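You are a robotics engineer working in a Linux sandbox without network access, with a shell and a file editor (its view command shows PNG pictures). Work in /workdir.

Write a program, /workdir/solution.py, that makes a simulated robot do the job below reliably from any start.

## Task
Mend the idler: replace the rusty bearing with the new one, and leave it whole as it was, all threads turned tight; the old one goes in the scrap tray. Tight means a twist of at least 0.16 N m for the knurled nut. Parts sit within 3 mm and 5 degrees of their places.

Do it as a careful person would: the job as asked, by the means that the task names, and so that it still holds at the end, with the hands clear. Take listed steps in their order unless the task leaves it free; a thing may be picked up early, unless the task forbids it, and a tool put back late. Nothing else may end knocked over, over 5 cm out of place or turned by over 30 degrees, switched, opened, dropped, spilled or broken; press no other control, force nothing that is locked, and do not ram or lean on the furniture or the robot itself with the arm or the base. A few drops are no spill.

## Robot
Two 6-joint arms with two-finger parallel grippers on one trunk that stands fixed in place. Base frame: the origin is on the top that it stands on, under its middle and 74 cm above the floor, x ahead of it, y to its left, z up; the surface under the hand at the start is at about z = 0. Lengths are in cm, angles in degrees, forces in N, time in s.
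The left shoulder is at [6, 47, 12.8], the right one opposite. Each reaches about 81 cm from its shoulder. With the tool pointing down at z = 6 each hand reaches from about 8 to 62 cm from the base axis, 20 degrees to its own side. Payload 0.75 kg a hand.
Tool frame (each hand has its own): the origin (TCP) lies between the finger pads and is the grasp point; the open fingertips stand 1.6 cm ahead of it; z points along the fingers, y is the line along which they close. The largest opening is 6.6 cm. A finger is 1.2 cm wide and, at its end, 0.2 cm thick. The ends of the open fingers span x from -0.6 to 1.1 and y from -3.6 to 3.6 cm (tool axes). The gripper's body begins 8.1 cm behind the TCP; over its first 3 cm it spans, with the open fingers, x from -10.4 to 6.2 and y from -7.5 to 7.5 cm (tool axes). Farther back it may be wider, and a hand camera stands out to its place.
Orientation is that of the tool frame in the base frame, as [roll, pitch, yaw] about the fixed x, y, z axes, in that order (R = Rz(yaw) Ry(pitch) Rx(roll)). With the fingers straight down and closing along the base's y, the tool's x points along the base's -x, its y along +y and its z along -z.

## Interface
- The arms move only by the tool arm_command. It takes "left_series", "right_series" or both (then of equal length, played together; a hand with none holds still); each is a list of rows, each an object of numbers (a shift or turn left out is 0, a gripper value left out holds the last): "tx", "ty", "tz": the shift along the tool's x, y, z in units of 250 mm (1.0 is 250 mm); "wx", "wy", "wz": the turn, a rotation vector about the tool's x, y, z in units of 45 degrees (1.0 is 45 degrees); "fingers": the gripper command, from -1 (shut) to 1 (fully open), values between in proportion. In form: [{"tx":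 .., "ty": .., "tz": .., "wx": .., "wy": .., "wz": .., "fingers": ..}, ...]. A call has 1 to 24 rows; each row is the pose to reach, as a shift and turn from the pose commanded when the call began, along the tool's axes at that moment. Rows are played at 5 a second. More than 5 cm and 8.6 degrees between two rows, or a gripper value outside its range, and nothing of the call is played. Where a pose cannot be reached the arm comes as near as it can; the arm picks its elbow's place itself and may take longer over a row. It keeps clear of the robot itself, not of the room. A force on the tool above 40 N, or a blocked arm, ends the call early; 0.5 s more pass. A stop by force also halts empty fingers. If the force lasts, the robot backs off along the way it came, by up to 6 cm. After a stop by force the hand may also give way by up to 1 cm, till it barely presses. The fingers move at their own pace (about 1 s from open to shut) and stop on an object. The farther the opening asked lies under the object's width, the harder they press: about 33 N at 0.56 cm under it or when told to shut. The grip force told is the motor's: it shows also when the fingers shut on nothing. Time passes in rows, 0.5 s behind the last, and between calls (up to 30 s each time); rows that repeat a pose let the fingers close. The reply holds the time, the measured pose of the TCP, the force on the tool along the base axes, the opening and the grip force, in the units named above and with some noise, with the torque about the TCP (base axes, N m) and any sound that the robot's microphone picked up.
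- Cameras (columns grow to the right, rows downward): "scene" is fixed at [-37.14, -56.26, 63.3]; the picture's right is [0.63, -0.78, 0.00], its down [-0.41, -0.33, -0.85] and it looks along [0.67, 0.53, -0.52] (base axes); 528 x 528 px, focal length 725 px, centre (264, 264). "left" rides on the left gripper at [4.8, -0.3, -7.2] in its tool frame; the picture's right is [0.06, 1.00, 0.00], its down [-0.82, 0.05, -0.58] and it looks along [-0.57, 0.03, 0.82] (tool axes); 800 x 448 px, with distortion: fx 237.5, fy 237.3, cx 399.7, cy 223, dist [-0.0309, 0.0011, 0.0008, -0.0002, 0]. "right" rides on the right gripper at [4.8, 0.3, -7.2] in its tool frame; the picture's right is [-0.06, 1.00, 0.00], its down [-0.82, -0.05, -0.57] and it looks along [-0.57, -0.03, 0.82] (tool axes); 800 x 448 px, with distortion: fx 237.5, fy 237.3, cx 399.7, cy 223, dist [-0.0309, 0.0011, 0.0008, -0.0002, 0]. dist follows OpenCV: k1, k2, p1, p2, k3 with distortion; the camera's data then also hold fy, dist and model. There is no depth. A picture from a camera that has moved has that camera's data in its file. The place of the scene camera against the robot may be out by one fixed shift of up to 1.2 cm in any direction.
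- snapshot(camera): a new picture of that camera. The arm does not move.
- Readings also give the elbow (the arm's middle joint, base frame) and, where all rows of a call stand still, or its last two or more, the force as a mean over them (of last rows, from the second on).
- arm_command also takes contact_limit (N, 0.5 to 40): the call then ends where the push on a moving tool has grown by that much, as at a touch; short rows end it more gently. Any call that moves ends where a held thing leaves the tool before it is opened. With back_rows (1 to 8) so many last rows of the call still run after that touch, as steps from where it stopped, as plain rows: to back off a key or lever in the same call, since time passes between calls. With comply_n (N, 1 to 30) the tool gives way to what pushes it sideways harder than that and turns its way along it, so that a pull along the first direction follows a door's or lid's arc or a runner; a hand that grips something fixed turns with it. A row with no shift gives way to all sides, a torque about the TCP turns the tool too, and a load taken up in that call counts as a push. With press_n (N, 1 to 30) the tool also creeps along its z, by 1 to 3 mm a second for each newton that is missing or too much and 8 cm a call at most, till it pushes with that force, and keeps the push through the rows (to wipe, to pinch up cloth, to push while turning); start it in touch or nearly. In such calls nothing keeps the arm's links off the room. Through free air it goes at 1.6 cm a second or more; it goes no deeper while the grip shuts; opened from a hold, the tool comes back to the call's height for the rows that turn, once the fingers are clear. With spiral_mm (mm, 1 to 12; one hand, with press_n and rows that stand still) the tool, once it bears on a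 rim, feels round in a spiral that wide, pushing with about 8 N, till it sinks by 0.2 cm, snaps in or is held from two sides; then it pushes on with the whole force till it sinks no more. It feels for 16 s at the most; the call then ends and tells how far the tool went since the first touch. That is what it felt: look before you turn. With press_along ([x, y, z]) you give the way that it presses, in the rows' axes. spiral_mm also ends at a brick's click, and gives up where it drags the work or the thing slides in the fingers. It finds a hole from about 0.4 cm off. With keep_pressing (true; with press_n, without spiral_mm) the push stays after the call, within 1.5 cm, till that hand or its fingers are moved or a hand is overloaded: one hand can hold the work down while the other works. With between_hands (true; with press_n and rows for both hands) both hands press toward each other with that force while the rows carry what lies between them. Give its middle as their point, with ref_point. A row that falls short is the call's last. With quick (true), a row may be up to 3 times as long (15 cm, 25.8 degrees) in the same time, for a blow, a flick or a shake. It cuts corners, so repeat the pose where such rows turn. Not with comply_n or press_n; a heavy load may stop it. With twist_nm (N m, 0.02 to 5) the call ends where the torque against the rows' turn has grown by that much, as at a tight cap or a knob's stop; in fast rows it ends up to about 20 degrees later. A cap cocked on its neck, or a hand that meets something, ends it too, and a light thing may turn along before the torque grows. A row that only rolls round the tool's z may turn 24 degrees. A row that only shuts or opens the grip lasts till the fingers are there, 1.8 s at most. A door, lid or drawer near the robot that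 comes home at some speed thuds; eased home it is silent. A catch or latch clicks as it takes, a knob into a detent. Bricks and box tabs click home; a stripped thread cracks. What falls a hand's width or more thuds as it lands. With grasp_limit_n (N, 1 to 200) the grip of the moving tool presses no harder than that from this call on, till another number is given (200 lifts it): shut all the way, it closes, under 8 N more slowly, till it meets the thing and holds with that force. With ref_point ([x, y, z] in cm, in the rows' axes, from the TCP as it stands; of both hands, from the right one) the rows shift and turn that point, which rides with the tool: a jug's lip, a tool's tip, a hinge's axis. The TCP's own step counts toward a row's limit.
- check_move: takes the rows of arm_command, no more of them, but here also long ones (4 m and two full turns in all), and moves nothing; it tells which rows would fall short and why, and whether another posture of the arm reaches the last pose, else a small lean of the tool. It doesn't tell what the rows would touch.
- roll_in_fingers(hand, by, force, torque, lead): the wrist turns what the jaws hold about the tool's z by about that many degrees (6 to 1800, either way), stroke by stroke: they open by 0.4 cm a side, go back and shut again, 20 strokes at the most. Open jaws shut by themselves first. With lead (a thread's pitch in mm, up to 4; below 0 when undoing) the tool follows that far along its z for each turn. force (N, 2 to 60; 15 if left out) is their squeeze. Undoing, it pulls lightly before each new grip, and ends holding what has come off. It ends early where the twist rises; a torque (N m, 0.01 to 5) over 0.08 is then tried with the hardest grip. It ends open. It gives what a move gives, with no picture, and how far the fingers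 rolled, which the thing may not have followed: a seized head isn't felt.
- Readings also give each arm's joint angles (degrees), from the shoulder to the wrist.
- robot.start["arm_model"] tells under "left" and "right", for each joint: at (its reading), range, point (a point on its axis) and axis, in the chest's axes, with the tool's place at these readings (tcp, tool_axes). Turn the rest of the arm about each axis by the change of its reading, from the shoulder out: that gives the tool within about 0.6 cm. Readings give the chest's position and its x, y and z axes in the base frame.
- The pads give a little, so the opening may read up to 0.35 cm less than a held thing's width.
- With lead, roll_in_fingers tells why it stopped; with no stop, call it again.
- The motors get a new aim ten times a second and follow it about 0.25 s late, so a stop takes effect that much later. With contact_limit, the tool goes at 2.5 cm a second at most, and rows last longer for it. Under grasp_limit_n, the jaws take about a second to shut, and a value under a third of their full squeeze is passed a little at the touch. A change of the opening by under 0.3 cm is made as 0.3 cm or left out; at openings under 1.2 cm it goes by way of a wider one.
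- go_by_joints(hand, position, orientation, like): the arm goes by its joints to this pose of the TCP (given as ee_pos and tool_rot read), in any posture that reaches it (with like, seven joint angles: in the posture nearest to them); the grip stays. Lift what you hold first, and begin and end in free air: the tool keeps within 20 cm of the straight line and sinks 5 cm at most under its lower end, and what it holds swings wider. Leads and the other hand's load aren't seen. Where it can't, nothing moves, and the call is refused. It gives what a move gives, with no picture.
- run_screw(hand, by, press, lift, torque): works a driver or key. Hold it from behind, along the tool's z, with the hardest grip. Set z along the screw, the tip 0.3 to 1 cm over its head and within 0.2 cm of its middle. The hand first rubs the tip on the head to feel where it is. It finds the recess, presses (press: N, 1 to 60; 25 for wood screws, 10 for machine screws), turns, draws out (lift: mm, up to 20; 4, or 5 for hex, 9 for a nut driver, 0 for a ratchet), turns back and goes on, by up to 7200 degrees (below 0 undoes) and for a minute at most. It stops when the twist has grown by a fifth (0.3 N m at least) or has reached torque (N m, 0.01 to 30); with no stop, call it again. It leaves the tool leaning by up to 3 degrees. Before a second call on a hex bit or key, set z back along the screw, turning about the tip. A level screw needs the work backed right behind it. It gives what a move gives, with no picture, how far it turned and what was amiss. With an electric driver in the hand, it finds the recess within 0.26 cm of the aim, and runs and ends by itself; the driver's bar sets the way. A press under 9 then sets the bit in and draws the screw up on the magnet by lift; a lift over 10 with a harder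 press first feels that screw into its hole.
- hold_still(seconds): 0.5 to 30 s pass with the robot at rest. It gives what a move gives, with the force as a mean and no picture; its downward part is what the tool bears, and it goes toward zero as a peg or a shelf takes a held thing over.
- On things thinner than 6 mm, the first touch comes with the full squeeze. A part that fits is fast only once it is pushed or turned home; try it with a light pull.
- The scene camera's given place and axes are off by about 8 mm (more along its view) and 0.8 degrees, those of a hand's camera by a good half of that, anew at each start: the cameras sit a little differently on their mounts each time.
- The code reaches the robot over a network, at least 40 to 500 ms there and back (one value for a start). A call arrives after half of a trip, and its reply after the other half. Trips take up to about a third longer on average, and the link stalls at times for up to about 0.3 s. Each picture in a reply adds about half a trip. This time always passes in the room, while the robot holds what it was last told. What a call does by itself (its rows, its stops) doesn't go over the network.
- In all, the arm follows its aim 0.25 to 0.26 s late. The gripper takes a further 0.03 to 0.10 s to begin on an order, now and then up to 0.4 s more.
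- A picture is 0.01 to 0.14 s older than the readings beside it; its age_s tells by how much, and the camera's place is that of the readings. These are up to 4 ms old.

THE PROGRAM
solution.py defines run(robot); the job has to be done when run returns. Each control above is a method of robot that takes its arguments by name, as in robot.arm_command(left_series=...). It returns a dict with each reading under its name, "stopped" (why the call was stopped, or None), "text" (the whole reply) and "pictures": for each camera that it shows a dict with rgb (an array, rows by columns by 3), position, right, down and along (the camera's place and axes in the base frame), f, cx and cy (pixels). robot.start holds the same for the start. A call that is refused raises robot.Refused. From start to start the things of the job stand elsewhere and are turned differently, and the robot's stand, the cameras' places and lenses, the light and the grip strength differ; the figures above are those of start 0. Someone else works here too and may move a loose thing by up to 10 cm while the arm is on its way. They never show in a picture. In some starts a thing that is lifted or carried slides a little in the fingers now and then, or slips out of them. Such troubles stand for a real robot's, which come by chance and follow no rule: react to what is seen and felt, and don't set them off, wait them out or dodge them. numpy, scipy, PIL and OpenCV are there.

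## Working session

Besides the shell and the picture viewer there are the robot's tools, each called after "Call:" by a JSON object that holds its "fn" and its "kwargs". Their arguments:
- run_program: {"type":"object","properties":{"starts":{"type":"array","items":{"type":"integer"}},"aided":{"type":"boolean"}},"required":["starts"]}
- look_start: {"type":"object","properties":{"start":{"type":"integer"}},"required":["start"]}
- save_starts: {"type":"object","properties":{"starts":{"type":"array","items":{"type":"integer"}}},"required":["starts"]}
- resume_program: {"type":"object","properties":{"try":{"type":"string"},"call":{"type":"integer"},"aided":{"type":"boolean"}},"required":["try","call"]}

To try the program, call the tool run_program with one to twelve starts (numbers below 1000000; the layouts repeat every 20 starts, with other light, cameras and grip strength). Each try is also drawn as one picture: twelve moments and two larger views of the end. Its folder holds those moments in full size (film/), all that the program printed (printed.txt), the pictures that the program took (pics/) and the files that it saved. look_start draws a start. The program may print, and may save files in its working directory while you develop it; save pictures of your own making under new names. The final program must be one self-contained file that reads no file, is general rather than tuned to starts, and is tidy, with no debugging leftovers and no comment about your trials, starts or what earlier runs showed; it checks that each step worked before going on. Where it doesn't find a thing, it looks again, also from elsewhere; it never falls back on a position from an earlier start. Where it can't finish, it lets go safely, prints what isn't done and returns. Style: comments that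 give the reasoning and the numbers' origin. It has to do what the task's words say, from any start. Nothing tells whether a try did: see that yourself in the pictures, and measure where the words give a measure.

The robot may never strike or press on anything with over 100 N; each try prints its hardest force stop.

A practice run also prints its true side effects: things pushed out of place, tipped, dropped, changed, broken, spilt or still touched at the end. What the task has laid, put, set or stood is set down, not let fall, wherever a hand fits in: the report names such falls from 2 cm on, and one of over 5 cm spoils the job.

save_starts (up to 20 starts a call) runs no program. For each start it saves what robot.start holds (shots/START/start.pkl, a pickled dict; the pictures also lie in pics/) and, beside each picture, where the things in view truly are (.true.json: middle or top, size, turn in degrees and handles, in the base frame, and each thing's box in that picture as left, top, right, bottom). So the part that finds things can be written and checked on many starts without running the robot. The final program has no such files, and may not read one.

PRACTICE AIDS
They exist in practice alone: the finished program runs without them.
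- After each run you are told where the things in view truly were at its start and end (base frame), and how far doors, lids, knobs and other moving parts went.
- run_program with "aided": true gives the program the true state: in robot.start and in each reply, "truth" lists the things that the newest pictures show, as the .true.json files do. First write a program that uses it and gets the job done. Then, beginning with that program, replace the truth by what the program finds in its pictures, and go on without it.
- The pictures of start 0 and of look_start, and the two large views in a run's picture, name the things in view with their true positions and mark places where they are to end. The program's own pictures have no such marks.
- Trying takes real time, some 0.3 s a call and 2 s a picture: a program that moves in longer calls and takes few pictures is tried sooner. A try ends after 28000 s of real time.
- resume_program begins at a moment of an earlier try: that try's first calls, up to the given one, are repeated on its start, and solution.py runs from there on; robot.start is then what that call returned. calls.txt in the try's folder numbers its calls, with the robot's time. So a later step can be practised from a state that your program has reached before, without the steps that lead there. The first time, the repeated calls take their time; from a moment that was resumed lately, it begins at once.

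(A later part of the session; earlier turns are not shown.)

```bash
cd /workdir && sed -n 481,1100p src/d_job.py
```

```text
    # Work at the shaft

    def stack_tilt(self):
        """How far the hand has to lean to lift the pulley clear of the stud."""
        arm = self.main
        place = arm.on_shaft(STUD_TOP + STACK.grip + 1.5)[:3, 3]
        return round(lean(arm.leaned_in(pose(pointing_down(arm.heading(place)), place), .8)))

    def shaft_yaw(self, part):
        """The pulley hides all of the plate but its ends, so with it the camera goes over one."""
        bracket = self.main.bracket()
        heading = self.main.heading(bracket[:3, 3])
        if part is STACK and not self.stack_tilt():
            return heading + wrap(2 * (azimuth(bracket[:2, 0]) - heading)) / 2
        return heading

    def round_shaft(self, z, aside, yaw=None, tilt=0.):
        """The tool's pose with the fingertips at height z round the shaft."""
        yaw = azimuth(self.main.tool()[:2, 0]) if yaw is None else yaw
        return pose(pointing_down(yaw, tilt), self.main.on_shaft(z)[:3, 3] + rz(yaw) @ [aside, 0, 0])

    def held_at(self, z, yaw):
        """The tool's pose with the held part on the shaft's axis, its underside at height z."""
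        return self.holding_at(self.main, self.main.on_shaft(z)[:3, 3], yaw)

    def approach(self, goal):
        """Goes to goal(), a pose over the shaft, and makes sure that the bracket is still under it."""
        arm = self.main
        for _ in range(4):
            self.go(arm, goal())
            picture = arm.snap()
            if not self.sight(arm, .1, picture):
                self.sight_widely(arm, self.find_bracket(arm))
            elif norm(gap(arm.tool(), goal())[:3]) < 1:
                return picture
        raise Trouble('the bracket is not seen from over the shaft')

    def grip_on_shaft(self, part, aside):
        """Brings the open jaws down the shaft to a part and shuts them on it."""
        arm, z, tilt = self.main, self.mounted[part] + part.grip, self.stack_tilt() * (part is STACK)
        over = max(self.OVER_NUT, self.mounted[part] + part.solid[-1][2] + 1.4)
        arm.release(part.width + 1.4)
        self.approach(lambda: self.round_shaft(over, aside, self.shaft_yaw(part), tilt))
        yaw = self.shaft_yaw(part)
        arm.settle(self.round_shaft(over, aside, yaw, tilt), .15, .4)
        if z < over - 4:
            arm.move(self.round_shaft(z + 2.5, aside, yaw, tilt))
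            self.sight(arm)
        arm.move(self.round_shaft(z, aside, yaw, tilt), .4)
        self.sight(arm)
        arm.settle(self.round_shaft(z, aside, yaw, tilt), .08, .1)
        self.shut_on(part, self.FULL_GRIP)

    def shut_on(self, part, newtons):
        arm = self.main
        if not arm.grip(part, newtons):
            raise Trouble(f'the jaws missed the {part.name}')
        arm.held = self.in_jaws(arm, arm.on_shaft(self.mounted[part]))

    def slide(self, part, z):
        """Moves the held part along the shaft toward height z until it is there or stalls.

        The bearings drag with up to 25 N, more than the loose bracket weighs (18 N).
        Twisting them to and fro turns most of that drag sideways, and the pull is kept
        to 8 N so that the table still holds the bracket against the twist."""
        arm = self.main
        yaw, now = azimuth(arm.tool()[:2, 0]), (arm.tool() @ arm.held)[2, 3]
        sense, weight = np.sign(z - now), self.STACK_WEIGHT * (part is STACK)
        angles = np.zeros(6) if part is STACK else np.r_[np.tile([1, 3, 1, -1, -3, -1], 3), 0, 0] * 11.5
        shares = np.minimum(np.arange(1, len(angles) + 1) / (len(angles) - 1), 1)
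        force, limit, pace, stalls = 3 * (part is not STACK), 20 if sense < 0 and part is NEW else 8, .6, 0
        self.mounted[part] = now
        while sense * (z - now) > .12 and stalls < 3:
            path = [arm.joints_for(self.held_at(h, yaw)) for h in now + sense * min(pace, abs(z - now)) * shares]
            arm.set_way(path[-1] - path[0])
            arm.load = weight + sense * force
            arm.send([q + arm.lag(q, arm.way) + [0, 0, 0, 0, 0, a] for q, a in zip(path, angles)], quick=True)
            picture = arm.snap()
            if not self.sight(arm, .05, picture) and part is not STACK:
                self.sight_widely(arm, picture, .5)
            before, now = now, (arm.tool() @ arm.held)[2, 3]
            progress, self.mounted[part] = sense * (now - before), now
            if progress < .12 and abs(z - now) < .45 and force > 2:
                break
            stalls += progress < .12 and force == limit
            force = min(force + 2 * (progress < .4), limit)
            pace = np.clip(progress + (.7 if part is STACK else .2), .5, 1.6)
        arm.load = weight
        return now

    def draw_off(self, part):
        """Draws the uppermost part off the shaft, unless it is off already."""
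        if part in self.mounted:
            self.grip_on_shaft(part, .12)
            if self.slide(part, STUD_TOP + (1.2 if part is STACK else .7)) < STUD_TOP + .2:
                raise Trouble(f'the {part.name} sticks on the shaft')
            del self.mounted[part]

    def hover(self, z, yaw, within):
        """Holds the part at height z on the shaft's axis, as the camera sees the two."""
        arm = self.main
        arm.move(self.held_at(z, yaw), .3, free=False)
        for _ in range(4):
            picture = arm.snap()
            self.sight(arm, .03, picture)
            self.measure_held(arm, picture)
            if norm(gap(arm.tool(), self.held_at(z, yaw))[:2]) < 1.2 * within:
                return
            arm.settle(self.held_at(z, yaw), within, .15)

    def bring_over(self, part, aside, roll=0):
        """Fetches a part and holds it above the stud. Gives the hand's yaw."""
        tilt = self.stack_tilt() * (part is STACK)
        self.take_upright(part, aside, tilt)
        picture = self.approach(lambda: self.held_at(STUD_TOP + 1.2, self.shaft_yaw(part) - roll))
        if not self.measure_held(self.main, picture) or abs(lean(self.main.held) - tilt) > 5:
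            raise Trouble(f'the {part.name} has shifted in the jaws')
        return self.shaft_yaw(part) - roll

    def seat(self, part):
        """Threads a part over the stud, onto the shaft below that, and down to its seat."""
        arm = self.main
        if part in self.mounted:
            self.grip_on_shaft(part, .28)
        else:
            yaw = self.bring_over(part, .28)
            for _ in range(4):
                self.hover(STUD_TOP + .35, yaw, .08)  # the bore clears the stud by 0.2
                self.hover(SHAFT_STEP + .35, yaw, .05)
                arm.lower(self.held_at(SHAFT_STEP - .6, yaw))
                if self.slide(part, SHAFT_STEP - 1.5) < SHAFT_STEP - .8:
                    break
                self.slide(part, STUD_TOP + .3)
                del self.mounted[part]
            else:
                self.set_aside(part)
                raise Trouble(f'the {part.name} does not go onto the shaft')
        felt = self.slide(part, part.seat - .25)
        arm.let_go(part.width + 1.2)
        arm.rise(max(3, self.OVER_NUT - arm.tool()[2, 3]))
        seen = self.height_on_shaft(part, felt + np.array([0, -.3, .3]), .1)
        if felt > part.seat + .2 or seen is None or seen > part.seat + .3:
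            raise Trouble(f'the {part.name} is not down on its seat')
        self.mounted[part] = part.seat

    # The nut

    def regrip_nut(self, roll, aside, newtons):
        """Winds the open jaws back to `roll`, reads the nut's height and takes it anew."""
        arm, z = self.main, self.mounted[NUT]
        arm.release(4)
        arm.settle(self.round_shaft(z + NUT.grip, TIP[0]), .15, .25)
        # The bracket may have slid along the only edge in view; a look from the side shows that.
        for angle, moved in (roll, .05), (roll - 90 * np.sign(roll), .4), (roll, .1):
            arm.roll(angle - arm.q[5])
            seen = self.height_on_shaft(NUT, z + np.array([0, -.3, .3]), moved)
            if seen is not None and angle == roll:
                z = self.mounted[NUT] = seen
                break
        arm.settle(self.round_shaft(z + NUT.grip, aside), .1, .15)
        self.shut_on(NUT, newtons)

    def spin_nut(self, sense, **options):
        """One stroke, with the nut on the wrist's axis and under a light grip. Tells if it ran freely."""
        arm = self.main
        self.regrip_nut(-sense * ROLL_LIMIT, TIP[0] - .05, 18)
        if sense > 0:
            arm.press(3)  # or the thread would draw the bracket up against the joints' friction
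        near_seat = sense > 0 and self.mounted[NUT] < NUT.seat + .2
        turned = arm.roll(sense * self.STROKE, 14 if near_seat else 20, **options)
        self.mounted[NUT] -= self.PITCH * turned / 360
        return abs(turned) > self.STROKE - 30 and abs(arm.twist) < .16

    def nut_is_free(self):
        """Pulls with 6 N: a nut that is off its thread keeps coming up with the hand."""
        arm = self.main
        start = arm.tool()[2, 3]
        for _ in range(4):
            arm.press(-6)
            if arm.tool()[2, 3] > start + .5:
                return True
        arm.press(.5)
        return False

    def unscrew(self):
        """Breaks the nut loose under the full grip, then spins it till it lifts off."""
        arm = self.main
        self.grip_on_shaft(NUT, 0)
        arm.roll(-50, 3)
        if abs(arm.twist) > .2:
            raise Trouble('the nut does not break loose')
        for _ in range(14):
            self.spin_nut(-1)
            if self.mounted[NUT] > STUD_TOP - .2 and self.nut_is_free():
                del self.mounted[NUT]
                return arm.rise(.8, .4)
        raise Trouble('the nut does not come off')

    def start_nut(self):
        """Sets the nut on the stud and gives it one stroke. It is not let go until a pull shows that it holds."""
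        arm = self.main
        yaw = self.bring_over(NUT, TIP[0] - .05, 6 - ROLL_LIMIT)
        for _ in range(5):
            self.hover(STUD_TOP + .4, yaw, .06)
            arm.lower(self.held_at(STUD_TOP - .8, yaw), .1, .15)
            if arm.roll(self.STROKE, 15, twist_nm=.12) < self.STROKE - 40:  # cocked on the thread
                arm.roll(-self.STROKE, 15)
            if not self.nut_is_free():
                self.mounted[NUT] = STUD_TOP - .15
                return
            arm.rise(.3)
            arm.roll(-self.STROKE)
        raise Trouble('the thread does not take')

    def tighten(self):
        """Turns under the full grip, in steps, and tells whether the twist got high enough.
        It is measured twice, by the motor and by the wrist's wind-up, and the lower value
        counts. At about 0.3 N m the pads slide on the knurl, which spares the thread."""
        arm, wind_up, highest = self.main, 0., 0.
        self.regrip_nut(-20, 0, self.FULL_GRIP)
        for _ in range(12):
            wind_up += 3 - arm.roll(3, 2)
            highest = max(highest, min(arm.twist - self.WRIST_FRICTION, wind_up * arm.SPRING[5]))
            if highest > self.TIGHT + .09:  # two standard deviations of either measure
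                break
        return highest > self.TIGHT + .03

    # The steps

    def take_nut_off(self):
        if NUT in self.mounted:
            self.unscrew()
        self.set_aside(NUT)

    def take_pulley_off(self):
        self.draw_off(STACK)
        self.set_aside(STACK)

    def scrap_old_bearing(self):
        self.draw_off(OLD)
        arm = self.main if self.in_reach(self.main, self.tray) else self.helper
        self.take(arm, OLD)
        _, self.tray = self.seek_slab(arm, self.tray, TRAY, 'red', 'scrap tray')
        self.lay(arm, raised(self.tray, TRAY_FLOOR))
        if (np.abs((inv(self.tray) @ self.lying[OLD])[:2, 3]) > np.subtract(TRAY[:2], 1)).any():
            raise Trouble('the rusty bearing is not in the tray')
        self.rest(self.helper)

    def put_pulley_back(self):
        arm = self.main
        self.seat(STACK)
        offset = self.washer_offset(arm.snap(), arm.camera(), arm.on_shaft(STACK.seat))
        if offset is None or offset[2] > .45:
            self.take_pulley_off()
            raise Trouble('the washer is not in its place')

    def screw_nut_on(self):
        arm = self.main
        if NUT in self.mounted:
            self.grip_on_shaft(NUT, 0)
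        else:
            self.start_nut()
        for _ in range(14):
            if not self.spin_nut(1, twist_nm=.1) and self.mounted[NUT] < NUT.seat + .15 and self.tighten():
                break
        else:
            raise Trouble('the nut does not come tight')
        arm.let_go(4.5)
        arm.rise(2.5)
        z = self.height_on_shaft(NUT, [NUT.seat], .1)
        if z is None or abs(z - NUT.seat) > .2:
            raise Trouble('the nut does not bear on the washer')

    def withdraw(self):
        for arm in self.arms:
            self.rest(arm)

    def steps(self):
        return [('look round', self.survey),
                ('take the nut off', self.take_nut_off),
                ('take the pulley off', self.take_pulley_off),
                ('scrap the rusty bearing', self.scrap_old_bearing),
                ('fit the new bearing', lambda: self.seat(NEW)),
                ('put the pulley back', self.put_pulley_back),
                ('screw the nut tight', self.screw_nut_on),
                ('withdraw the hands', self.withdraw)]

    # Mishaps

    def recover(self):
        """Takes the hands into free air and finds out where a part has got to."""
        for arm in self.arms:
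            arm.resync()
            here = arm.tool()[:3, 3]
            at_shaft = arm is self.main and norm((here - arm.bracket()[:3, 3])[:2]) < 2.5
            if arm.lost:
                self.lying[arm.lost] = pose(None, here * [1, 1, 0])
            part = arm.lost or (arm.part if arm.part in self.mounted else None)
            if arm.part in (part, None):
                arm.let_go(4.7)
            arm.lost = None
            if here[2] < 22:
                arm.rise(max(3, at_shaft * (self.OVER_NUT - here[2])))
            if part and at_shaft:
                self.mounted.pop(part, None)
                z = self.height_on_shaft(part, np.arange(part.seat, STUD_TOP + .2, .35), .2)
                if z is None:
                    self.lying[part] = self.main.on_shaft(0)
                else:
                    self.mounted[part] = z
                    self.lying.pop(part, None)

    def persist(self, step, errors):
        """Runs a step, and after a mishap again, five times in all."""
        for tries_left in range(4, -1, -1):
            try:
                if tries_left < 4:
                    self.recover()
                return step()
            except errors:
                if not tries_left:
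                    raise

    def give_up(self):
        """Sets down whatever is held and takes the hands away."""
        self.recover()
        for arm in self.arms:
            if arm.part:
                self.lay(arm, self.free_place(arm.part.solid[0][0] + 3, [arm]))
            self.rest(arm)


def run(robot):
    job, errors = Job(robot), (Trouble, robot.Refused)
    steps = job.steps()
    for k, (_, step) in enumerate(steps):
        try:
            job.persist(step, errors)
        except errors as error:
            print(f'Stopped because {error}. Not done: {", ".join(name for name, _ in steps[k:])}.')
            try:
                job.persist(job.give_up, errors)
            except errors as error:
                print(f'The hands are not clear because {error}.')
            return
    print('The idler has its new bearing, the nut is tight and the rusty bearing is in the scrap tray.')
```

```bash
cd /workdir && cat src/b_vis.py; cat dev/build.py; cat dev/traced.py; cat dev/exp12.py
```

```text
# ---------------------------------------------------------------- the things
# Sizes were measured with the hand cameras. A part's frame lies in the middle of
# its underside. `rings` are its sharp circular edges as (radius, height), `solid`
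# the cylinders (radius, from, to) that can hide them, `grip` the height of the
# fingertips when it is held, `width` the opening read then, and `seat` the height
# of its underside on the shaft. Only the nut shows other rings from `below`.

Part = namedtuple('Part', 'name rings solid grip width seat colour below', defaults=[()])
NUT = Part('nut', ((1.365, 1.53), (.405, 1.53)), ((1.365, .5, 1.53), (.8, 0, 1.53)), .6, 2.55, 10.1, 'grey',
           ((1.365, .5), (.8, 0), (.49, 0)))
WASHER = Part('washer', ((1.605, .4), (.46, .4)), ((1.605, 0, .4),), 0, 3.05, 9.67, 'grey')
NEW = Part('new bearing', ((1.48, 1.1), (.62, 1.1)), ((1.48, 0, 1.1),), .25, 2.85, 2.8, 'grey')
OLD = NEW._replace(name='rusty bearing', colour='red')
# The pulley is gripped by its hub. The bush and the washer ride on it, fenced in by the fingers.
STACK = Part('pulley', ((4.41, 1.42), (3.635, 2.87), (2.81, 4.12), (1.605, 6.17)),
             ((4.41, 0, 1.42), (3.635, 1.42, 2.87), (2.81, 2.87, 4.12), (1.605, 4.12, 6.17)), 4.35, 3.28, 3.9, 'grey')
BARE_PULLEY = STACK._replace(rings=STACK.rings[:3])

PLATE, BOARD, TRAY = (8., 5.2, 1.65), (7., 5., .9), (6., 4.5, 2.6)  # half length, half width, top
PEG, TRAY_FLOOR = (.6, 1.5), .4  # radius and top of the peg in the board's middle
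PLATE_FOOT = .38  # the plate's sides end this far above the table
PLATE_HOLES = [(a * 6.2, b * 3.4) for a in (-1, 1) for b in (-1, 1)]
SHAFT = [(2.2, 1.65, 2.8), (.6, 2.8, 10.9)]
SHAFT_STEP, STUD_TOP = 9.8, 10.9

# Outline of the +y finger's end as the hand camera sees it, in tool axes with the
# jaws shut, and the middle of the fingertips, which is the point that is steered.
FINGER = np.array([[1.37, 1.64, -1.44], [.89, .01, 1.56], [-.11, -.01, 1.40], [-1.21, .30, -1.48]])
TIP = np.array([.38, 0, 1.5])


# -------------------------------------------------------------------- vision
# In this section M is always the pose of the thing in the camera's frame.

class Picture:
    """A picture with its lens. Colours are judged against the table's wood,
    which takes out the camera's colour cast and the light's strength."""

    def __init__(self, data):
        self.image = data['rgb'].astype(np.float32)
        U, _, Vt = np.linalg.svd(np.array([data['right'], data['down'], data['along']], float).T)
        self.told = pose(U @ Vt, data['position'])
        self.focal = np.array([data['f'], data.get('fy', data['f'])])
        self.centre = np.array([data['cx'], data['cy']])
        self.distortion = np.array(data.get('dist', np.zeros(5)), float)
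        self.blind = np.zeros(self.image.shape[:2], np.uint8)
        some = self.image[::3, ::3].reshape(-1, 3) + 1
        red, yellow = np.log(some[:, 0] / some[:, 1]), np.log(some[:, 1] / some[:, 2])
        wooden = (yellow > .35) & (yellow < 1) & (red > .05) & (red < .45) & (some[:, 0] > 70)
        self.wood = np.median(some[wooden], 0) if wooden.sum() > 50 else np.array([150., 120, 75])

    def tones(self, rgb):
        """Brightness, redness and yellowness as logarithms; wood has 0 for each."""
        L = np.log((np.maximum(rgb, 0) + 3) / (self.wood + 3))
        return L[..., 1], L[..., 0] - L[..., 1], L[..., 1] - L[..., 2]

    def project(self, P):
        z = np.maximum(P[..., 2], 1e-3)
        x, y = P[..., 0] / z, P[..., 1] / z
        k1, k2, p1, p2, k3 = self.distortion
        r2 = np.minimum(x * x + y * y, 6)
        g = 1 + r2 * (k1 + r2 * (k2 + r2 * k3))
        return np.stack([x * g + 2 * p1 * x * y + p2 * (r2 + 2 * x * x),
                         y * g + 2 * p2 * x * y + p1 * (r2 + 2 * y * y)], -1) * self.focal + self.centre

    def sample(self, uv):
        uv = uv.astype(np.float32)
        return cv2.remap(self.image, uv[..., 0], uv[..., 1], cv2.INTER_CUBIC, borderMode=cv2.BORDER_REPLICATE)

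    def shows(self, uv, margin=4):
        """Which of these pixels lie in the picture and not behind the fingers."""
        rows, columns = self.blind.shape
        u, v = np.clip(uv[..., 0], 0, columns - 1), np.clip(uv[..., 1], 0, rows - 1)
        return ((u > margin) & (u < columns - 1 - margin) & (v > margin) & (v < rows - 1 - margin)
                & (self.blind[v.astype(int), u.astype(int)] == 0))

    def blank_fingers(self, mount, opening):
        for sign in (-1, 1):
            outline = np.vstack([[1.9, 3.3, -4.3], FINGER, [-2.1, .5, -4.]])
            uv = self.project(carry(inv(mount), (outline + [0, opening / 2, 0]) * [1, sign, 1]))
            edge = self.centre[0] + sign * 900
            cv2.fillPoly(self.blind, [np.int32(np.r_[uv, [[uv[-1, 0], 600], [edge, 600], [edge, uv[0, 1]]]])], 1)
        self.blind = cv2.dilate(self.blind, np.ones((7, 7), np.uint8))

    def plan(self, M, z, half, cell):
        """The plane at height z of frame M seen from above: its tones, which cells
        the picture shows, and the cells' coordinates along either axis."""
        grid = np.arange(-half, half + cell / 2, cell)
        X, Y = np.meshgrid(grid, grid)
        P = carry(M, np.stack([X, Y, np.full_like(X, z)], -1))
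        uv = self.project(P)
        seen = self.shows(uv, 1) & (P[..., 2] > .3 * norm(P, axis=-1))
        return self.tones(cv2.GaussianBlur(self.sample(uv), (0, 0), .8)), seen, grid


def painted(tones, colour):
    """Which pixels have this colour; each limit lies midway between neighbours."""
    bright, red, yellow = tones
    green = (.5 * yellow - red > .14) & (bright > -1.5)
    if colour == 'green':
        return green
    if colour == 'red':
        return (red > .3) & (bright > -2.3)
    if colour == 'grey':
        return (yellow < -.22) & (red < .1) & (bright > -1.4) & ~green
    warm = (red > -.12) & (red < .25) & (yellow > -.15)
    if colour == 'brown':
        return warm & (red > .03) & (bright < -.35)
    return warm & (bright > -.9)


def blurred(mask, kernel):
    """The share of the kernel that the mask fills, for every place."""
    kernel = kernel.astype(np.float32)
    return cv2.filter2D(mask.astype(np.float32), -1, kernel / kernel.sum(), borderType=cv2.BORDER_CONSTANT)


def find_slab(picture, M, size, colour, half, yaws, cell=.25):
    """Place and yaw, in frame M, of a coloured oblong with wood round it, and a
    score that is 1 where all of that is seen."""
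    length, width, top = size
    tones, seen, grid = picture.plan(M, top, half, cell)
    own = seen & painted(tones, colour)
    sign = own * 1. - (seen & painted(tones, 'wood') & ~own)
    X, Y = np.meshgrid(*[cell * np.arange(-(11 // cell), 11 // cell + 1)] * 2)
    best = -np.inf, None
    for yaw in yaws:
        u, v = np.abs(np.tensordot(rz(yaw)[:2, :2].T, [X, Y], 1))
        inner = (u < length) & (v < width)
        rim = (u < length + 1.2) & (v < width + 1.2) & ~inner
        score = .7 * blurred(sign, inner) - .3 * blurred(sign, rim)
        i, j = np.unravel_index(score.argmax(), score.shape)
        if score[i, j] > best[0]:
            best = score[i, j], pose(rz(yaw), [grid[j], grid[i], 0])
    return best[::-1]


def circle(radius, z, count, middle=(0, 0)):
    """Points and tangents of a level circle."""
    a = np.arange(count) * 2 * np.pi / count
    c, s, flat = np.cos(a), np.sin(a), np.zeros(count)
    return np.c_[middle[0] + radius * c, middle[1] + radius * s, flat + z], np.c_[-s, c, flat]


def hidden(P, eye, cylinders, grow=0.):
    """Which points the cylinders round the z axis hide from the eye."""
    d = eye - P
    d[np.abs(d[:, 2]) < 1e-9, 2] = 1e-9
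    nearest = -(P[:, :2] * d[:, :2]).sum(1) / np.maximum((d[:, :2] ** 2).sum(1), 1e-9)
    out = np.zeros(len(P), bool)
    for radius, low, high in cylinders:
        ends = np.sort([(low + .01 - P[:, 2]) / d[:, 2], (high - .01 - P[:, 2]) / d[:, 2]], 0).clip(0, 1)
        t = np.clip(nearest, *ends)
        out |= (ends[1] > ends[0]) & (norm(P[:, :2] + t[:, None] * d[:, :2], axis=1) < radius + grow - .002)
    return out


def across(picture, M, P, tangents):
    """Pixels of edge points, and the edge's normal there."""
    uv = picture.project(carry(M, P))
    t = picture.project(carry(M, P + .01 * tangents)) - uv
    return uv, np.c_[-t[:, 1], t[:, 0]] / (norm(t, axis=1)[:, None] + 1e-12)


def find_edges(picture, M, P, tangents, span, strength):
    """Looks `span` pixels to either side of each edge point for the peak of
    strength(colours, their slope). Gives its pixel, the normal and its height."""
    uv, n = across(picture, M, P, tangents)
    s = np.arange(-span - 4, span + 4.01, .5)
    line, along = uv[:, None] + s[None, :, None] * n[:, None], n[:, None, ::-1] * [1, -1]
    colours = sum(picture.sample(line + k * along) for k in (-.8, 0, .8)) / 3
    g = strength(colours, 2 * gaussian_filter1d(colours, 1.2, axis=1, order=1))
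    peak = (g >= np.roll(g, 1, 1)) & (g >= np.roll(g, -1, 1)) & (np.abs(s) <= span)
    k = np.where(peak, g * np.exp(-.5 * (s / (1.2 * span)) ** 2), -1e9).argmax(1).clip(1, len(s) - 2)
    i = np.arange(len(P))
    a, b, c = g[i, k - 1], g[i, k], g[i, k + 1]
    offset = s[k] + .5 * np.clip(.5 * (a - c) / np.minimum(a - 2 * b + c, -1e-6), -.5, .5)
    return uv + offset[:, None] * n, n, b * peak[i, k]


def brighter(colours, slope):
    return slope[..., 0]


def any_change(colours, slope):
    return norm(slope, axis=2) / (norm(colours.mean(1), axis=1)[:, None] + 25)


def align(picture, M, P, pixels, normals, span, guess, weight):
    """Robust least squares: the pose that brings the points P onto the edges found,
    held toward `guess` by `weight`. Also the misses and the pose's information."""
    def misses(M):
        return ((picture.project(carry(M, P)) - pixels) * normals).sum(1)

    for _ in range(4):
        r = misses(M)
        J = np.array([(misses(M @ step) - r) / 1e-3 for step in SMALL_STEPS]).T
        w = 1 / max(span / 4, .6) ** 2 / (1 + (r / max(span / 6, .3)) ** 2)
        information = J.T @ (J * w[:, None])
        M = M @ twist(-np.linalg.solve(information + weight, J.T @ (w * r) + weight @ gap(guess, M)))
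    return M, np.abs(misses(M)), information


SMALL_STEPS = [twist(e * 1e-3) for e in np.eye(6)]


def within(*spread):
    return np.diag(1 / np.array(spread, float) ** 2)


def fit_plate(picture, M, guess, weight, spans, cylinders):
    """Fits the bracket's outline and its four holes. Gives the pose, its
    information, and whether enough of the outline was found."""
    def green_to_wood(colours, slope):
        _, red, yellow = picture.tones(gaussian_filter1d(colours, 1.5, axis=1))
        fits = (np.roll(red, 6, 1) < -.17) & (np.roll(red, -5, 1) > -.12) & (np.roll(yellow, -5, 1) > -.15)
        return slope[..., 0] * fits

    def clear(P, grow):
        return ~hidden(P, eye, cylinders, grow) & picture.shows(picture.project(carry(M, P)))

    for span in spans:
        eye, P, tangents = inv(M)[:3, 3], [], []
        for k in range(4):
            out, half = PLATE[k % 2], PLATE[1 - k % 2]
            normal, along = rz(90 * k).T[:2]
            # A side that faces the camera meets the wood at its foot.
            z = PLATE_FOOT if eye @ normal > out else PLATE[2]
            s = np.arange(.4 - half, half - .39, .3)
            P.append(normal * out + s[:, None] * along + [0, 0, z])
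            tangents.append(np.tile(along, (len(s), 1)))
        P, tangents = np.vstack(P), np.vstack(tangents)
        due = clear(P, .25)
        if due.sum() < 25:
            return M, None, False
        pixels, normals, strength = find_edges(picture, M, P[due], tangents[due], span, green_to_wood)
        good = (strength > 3) & picture.shows(pixels)
        found = [(P[due][good], pixels[good], normals[good])]
        for hole in PLATE_HOLES if span <= 3 else ():
            P, tangents = circle(.44, PLATE[2], 8, hole)
            if clear(P, .15).all():
                pixels, normals, strength = find_edges(picture, M, P, tangents, 1.5, lambda c, slope: slope[..., 1])
                if strength.min() > 5:
                    found.append((P, pixels, normals))
        M, miss, information = align(picture, M, *map(np.vstack, zip(*found)), span, guess, weight)
    return M, information, (miss[:good.sum()] < .6).sum() >= max(25, .6 * due.sum())


def outline(picture, M, part):
    """The points of a part's rings that can be seen, with their tangents. Rings seen
    nearly edge-on are left out, as any straight edge would fit them."""
    eye = inv(M)[:3, 3]
    rings = part.below if part.below and eye[2] < 0 else part.rings
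    P, tangents = map(np.vstack, zip(*(circle(r, z, int(16 + 20 * min(r, 2))) for r, z in rings)))
    seen = (~hidden(P, eye, part.solid) & picture.shows(picture.project(carry(M, P)))
            & (np.abs(eye[2] - P[:, 2]) > .35 * norm(eye - P, axis=1)))
    return P[seen], tangents[seen]


def fit_part(picture, part, guess, spread, search=0.):
    """Fits a part's rings, first trying level shifts of up to `search` cm.
    Gives the pose and the share of the visible rings that lies on edges."""
    M = guess
    P, tangents = outline(picture, M, part)
    if len(P) < 25:
        return M, 0.
    if search:
        pixel = norm(M[:3, 3]) / picture.focal[0]
        grid = np.arange(-search, search + pixel, max(1.5 * pixel, search / 20))
        shifts = np.array([[x, y, 0] for x in grid for y in grid])
        n, uv = across(picture, M, P, tangents)[1], picture.project(carry(M, P + shifts[:, None]))
        a, b = picture.sample(uv + 1.5 * n), picture.sample(uv - 1.5 * n)
        score = np.minimum(norm(a - b, axis=2) / (norm(a + b, axis=2) + 50), .15).mean(1)
        M = M @ pose(None, shifts[score.argmax()])
    for span in (4, 2.5, 1.5):
        P, tangents = outline(picture, M, part)
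        if len(P) < 25:
            return M, 0.
        pixels, normals, strength = find_edges(picture, M, P, tangents, span, any_change)
        good = strength > .04
        M, miss, _ = align(picture, M, P[good], pixels[good], normals[good], span, guess, within(*spread))
    return M, np.exp(-.5 * (miss / .45) ** 2).sum() / len(P)


def postures(part, face):
    """How a part may lie with the middle of its upper face at this place: flat, propped up, or on its head."""
    axes = [np.eye(3)] + [rz(yaw) @ ry(30) for yaw in range(0, 360, 90) if part is not STACK]
    poses = [pose(axis, face) @ pose(None, [0, 0, -part.solid[-1][2]]) for axis in axes]
    return poses + [pose(rx(180), face)] * bool(part.below)


def upper_face(part, M):
    return carry(M, [0, 0, part.solid[-1][2] * (M[2, 2] > 0)])


def find_blobs(picture, M, part, half, cell=.25):
    """Places in frame M where a disc of the part's colour stands out, best first."""
    radius, _, top = part.solid[0]
    tones, seen, grid = picture.plan(M, top, half, cell)
    mask = seen & painted(tones, part.colour)
    r = np.hypot(*np.meshgrid(*[cell * np.arange(-((radius + 1.5) // cell), (radius + 1.5) // cell + 1)] * 2))
    score = blurred(mask, (r < radius) & (r > .4 * radius)) - blurred(mask, (r > radius + .4) & (r < radius + 1.3))
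    peaks = np.argwhere((score == cv2.dilate(score, np.ones((9, 9)))) & (score > .25))
    return [np.array([grid[j], grid[i], 0]) for i, j in sorted(peaks, key=lambda p: -score[tuple(p)])[:6]]


def fit_fingers(picture, mount, opening):
    """Corrects the camera's place on the gripper from the fingers' outline, dark
    against the table. Gives None where the outline isn't clear."""
    P, tangents = [], []
    for sign in (-1, 1):
        V = (FINGER + [0, opening / 2, 0]) * [1, sign, 1]
        for k, stretch in enumerate(((.35, .92, 16), (.2, .8, 8), (.08, .8, 16))):
            d = V[k + 1] - V[k]
            P.append(V[k] + np.linspace(*stretch)[:, None] * d)
            tangents.append(np.tile(sign * d / norm(d), (stretch[2], 1)))
    P, tangents, M = np.vstack(P), np.vstack(tangents), inv(mount)
    grid = np.arange(-1.5, 1.51, .15)
    shifts = np.array(np.meshgrid(grid, grid, grid[::2])).reshape(3, -1).T
    n, uv = across(picture, M, P, tangents)[1], picture.project(carry(M, P)[None] + shifts[:, None])
    a, b = picture.sample(uv + 3 * n)[..., 0], picture.sample(uv - 3 * n)[..., 0]
    M = pose(None, shifts[np.clip((a - b) / (a + b + 20), -.25, .25).mean(1).argmax()]) @ M
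    for span in (5, 3, 2):
        pixels, normals, strength = find_edges(picture, M, P, tangents, span, brighter)
        good = strength > 4
        M, miss, _ = align(picture, M, P[good], pixels[good], normals[good], span, M, within(9, 9, 9, 1e-4, 1e-4, 1e-4))
    return inv(M) if (miss < .7).sum() > .72 * len(P) else None
import sys,pickle,os
# build.py [final] | [resume=TRY:STEP] [until=STEP] [verbose]
opt=dict((a.split('=')+[''])[:2] for a in sys.argv[1:])
s=''.join(open(f'/workdir/src/{f}.py').read() for f in ('a_geo','b_vis','c_arm','d_job'))
if 'final' not in opt:
    res=None
    if 'resume' in opt:
        t,st=opt['resume'].split(':'); res=('/workdir/runs/'+t,st)
        print('call',pickle.load(open(f'{res[0]}/ck_{st}.pkl','rb'))['n'])
    s+=f"\nRESUME={res!r}; UNTIL={opt.get('until','')!r}; VERBOSE={'verbose' in opt}\n"
    s+=open('/workdir/dev/traced.py').read()+open('/workdir/dev/harness.py').read()
    if 'extra' in opt: s+=open('/workdir/dev/'+opt['extra']).read()
open('/workdir/solution.py','w').write(s); compile(s,'solution.py','exec')
HEADS='calibrate search examine pick grasp lay grip_on_shaft regrip_nut slide hover recover approach tighten'
LINES='go spot_slab spot measure_held free_place height_on_shaft nut_is_free best_yaw spin_nut refit washer_offset'

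def _look(self):
    for arm in self.arms:
        s = np.sign(SHOULDER[arm.side][1])
        for yaw, tilt in (s * 55, 45), (-s * 20, 35):
            arm.move(pose(pointing_down(yaw, tilt), [34, s * 36 if tilt == 45 else s * 47, 36 if tilt == 45 else 24]), 3)
            arm.snap()
        arm.move(pose(pointing_down(180), [40, s * 47, 26]), 3)
Job.survey = _look
```

```bash
cd /workdir && python3 -c "
from PIL import Image
fs=['004_left','009_left','015_right','020_right']
ims=[Image.open(f'runs/026_start12/pics/{f}.png') for f in fs]
W=Image.new('RGB',(1600,896))
for i,m in enumerate(ims): W.paste(m,((i%2)*800,(i//2)*448))
W.save('tmp/m026.png')
"; cat runs/026_start12/calls.txt | cut -c1-200 | head -40
```

```text
1 5.6 s arm_command
2 7.2 s arm_command
3 7.4 s snapshot
4 9.3 s arm_command
5 14.8 s arm_command
6 15.6 s arm_command
7 15.7 s snapshot
8 20.4 s arm_command
9 25.8 s arm_command
10 27.8 s arm_command
11 27.9 s snapshot
12 29.6 s arm_command
13 35.0 s arm_command
14 35.8 s arm_command
15 35.9 s snapshot
16 40.6 s arm_command
```

View /workdir/tmp/m026.png

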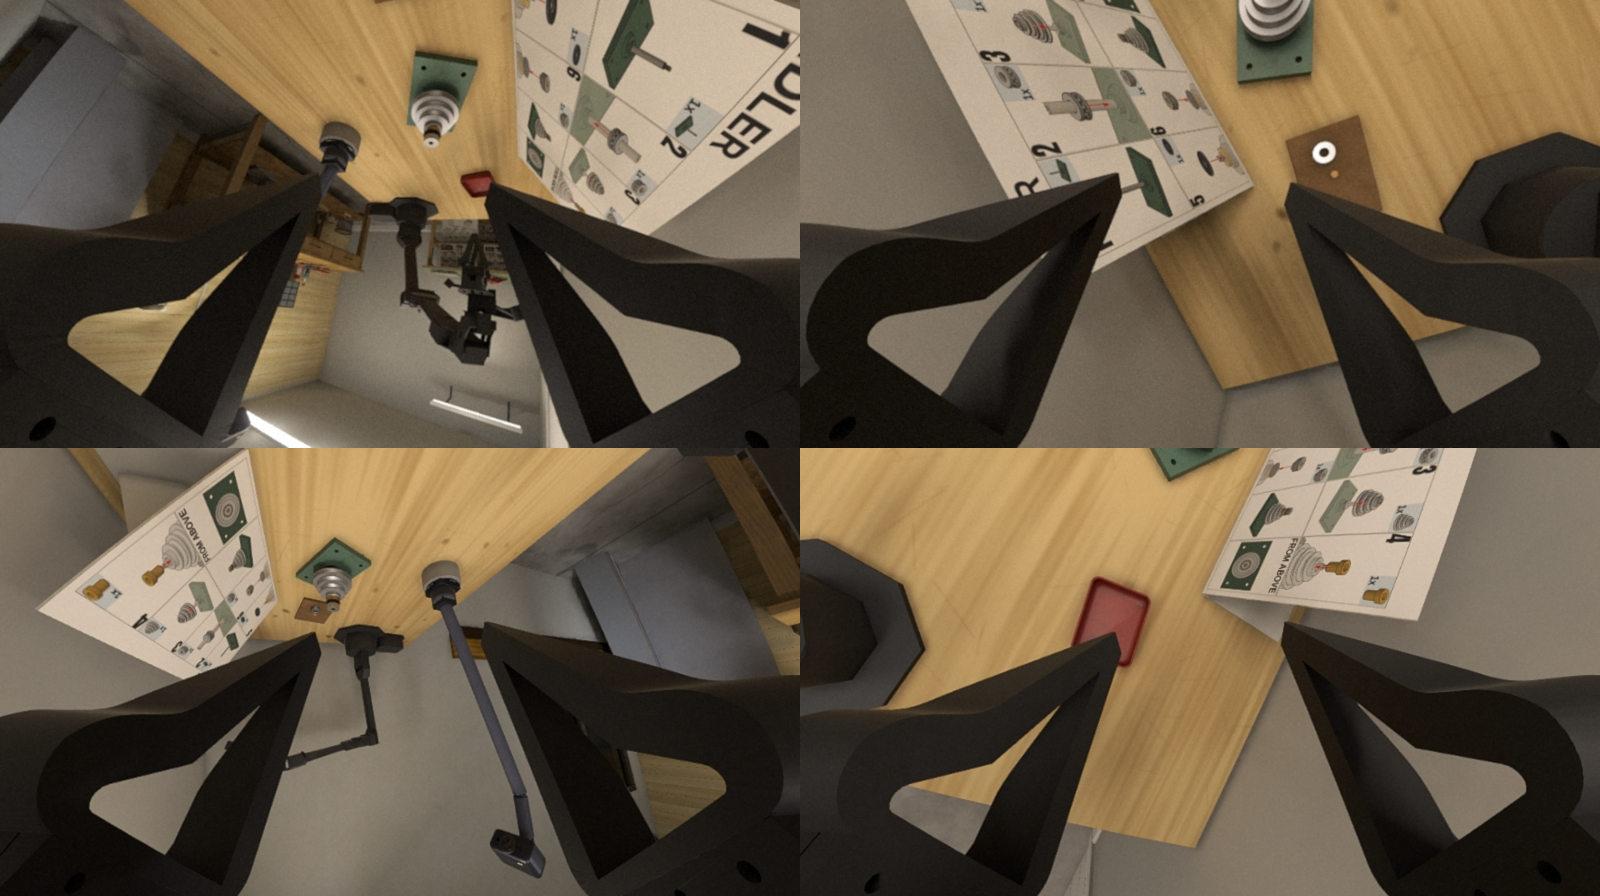

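```bash
cd /workdir && python3 -c "
from PIL import Image
m=Image.open('runs/026_start12/pics/015_right.png').crop((250,120,650,360)).resize((1600,960),Image.LANCZOS)
m=m.point(lambda v:min(255,int(255*(v/255)**.7)))
m.save('tmp/m026.png')
"; ls runs/025_start12 runs/026_start12; grep -E "STOPPED|TROUBLE" runs/025_start12/trace.txt | cut -c1-400 | head -20
```

```text
runs/025_start12:
calls.txt
ck_survey.pkl
film
film.png
log.pkl
pics
printed.txt
solution.py
trace.txt

runs/026_start12:
calls.txt
ck_survey.pkl
film
film.png
log.pkl
pics
printed.txt
solution.py
trace.txt
  17   38.2      STOPPED stopped in row 8 (left hand): the arm was blocked (upper arm on something outside); the commanded pose is now the measured one F [1.9, 4.8, -5.2]
  17   38.2      TROUBLE the left arm did not get to [20. 25. 21.]
  38   79.0      STOPPED stopped in row 9 (left hand): the arm was blocked (upper arm on something outside); the commanded pose is now the measured one F [2.9, -4.7, 1.5]
  38   79.0      TROUBLE the left arm did not get to [20. 25. 21.]
  59  120.0      STOPPED stopped in row 8 (left hand): the arm was blocked; the commanded pose is now the measured one F [1.9, -3.0, -1.1]
  59  120.0      TROUBLE the left arm did not get to [20. 25. 21.]
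  80  160.5      STOPPED stopped in row 8 (left hand): the arm was blocked (upper arm on something outside); the commanded pose is now the measured one F [2.5, 2.2, -5.4]
  80  160.5      TROUBLE the left arm did not get to [20. 25. 21.]
 109  216.8    STOPPED stopped in row 14 (left hand): the arm was blocked (upper arm on something outside); the commanded pose is now the measured one F [-3.0, 1.2, -5.5]
 109  216.8    TROUBLE the left arm did not get to [22. 36. 24.]
```

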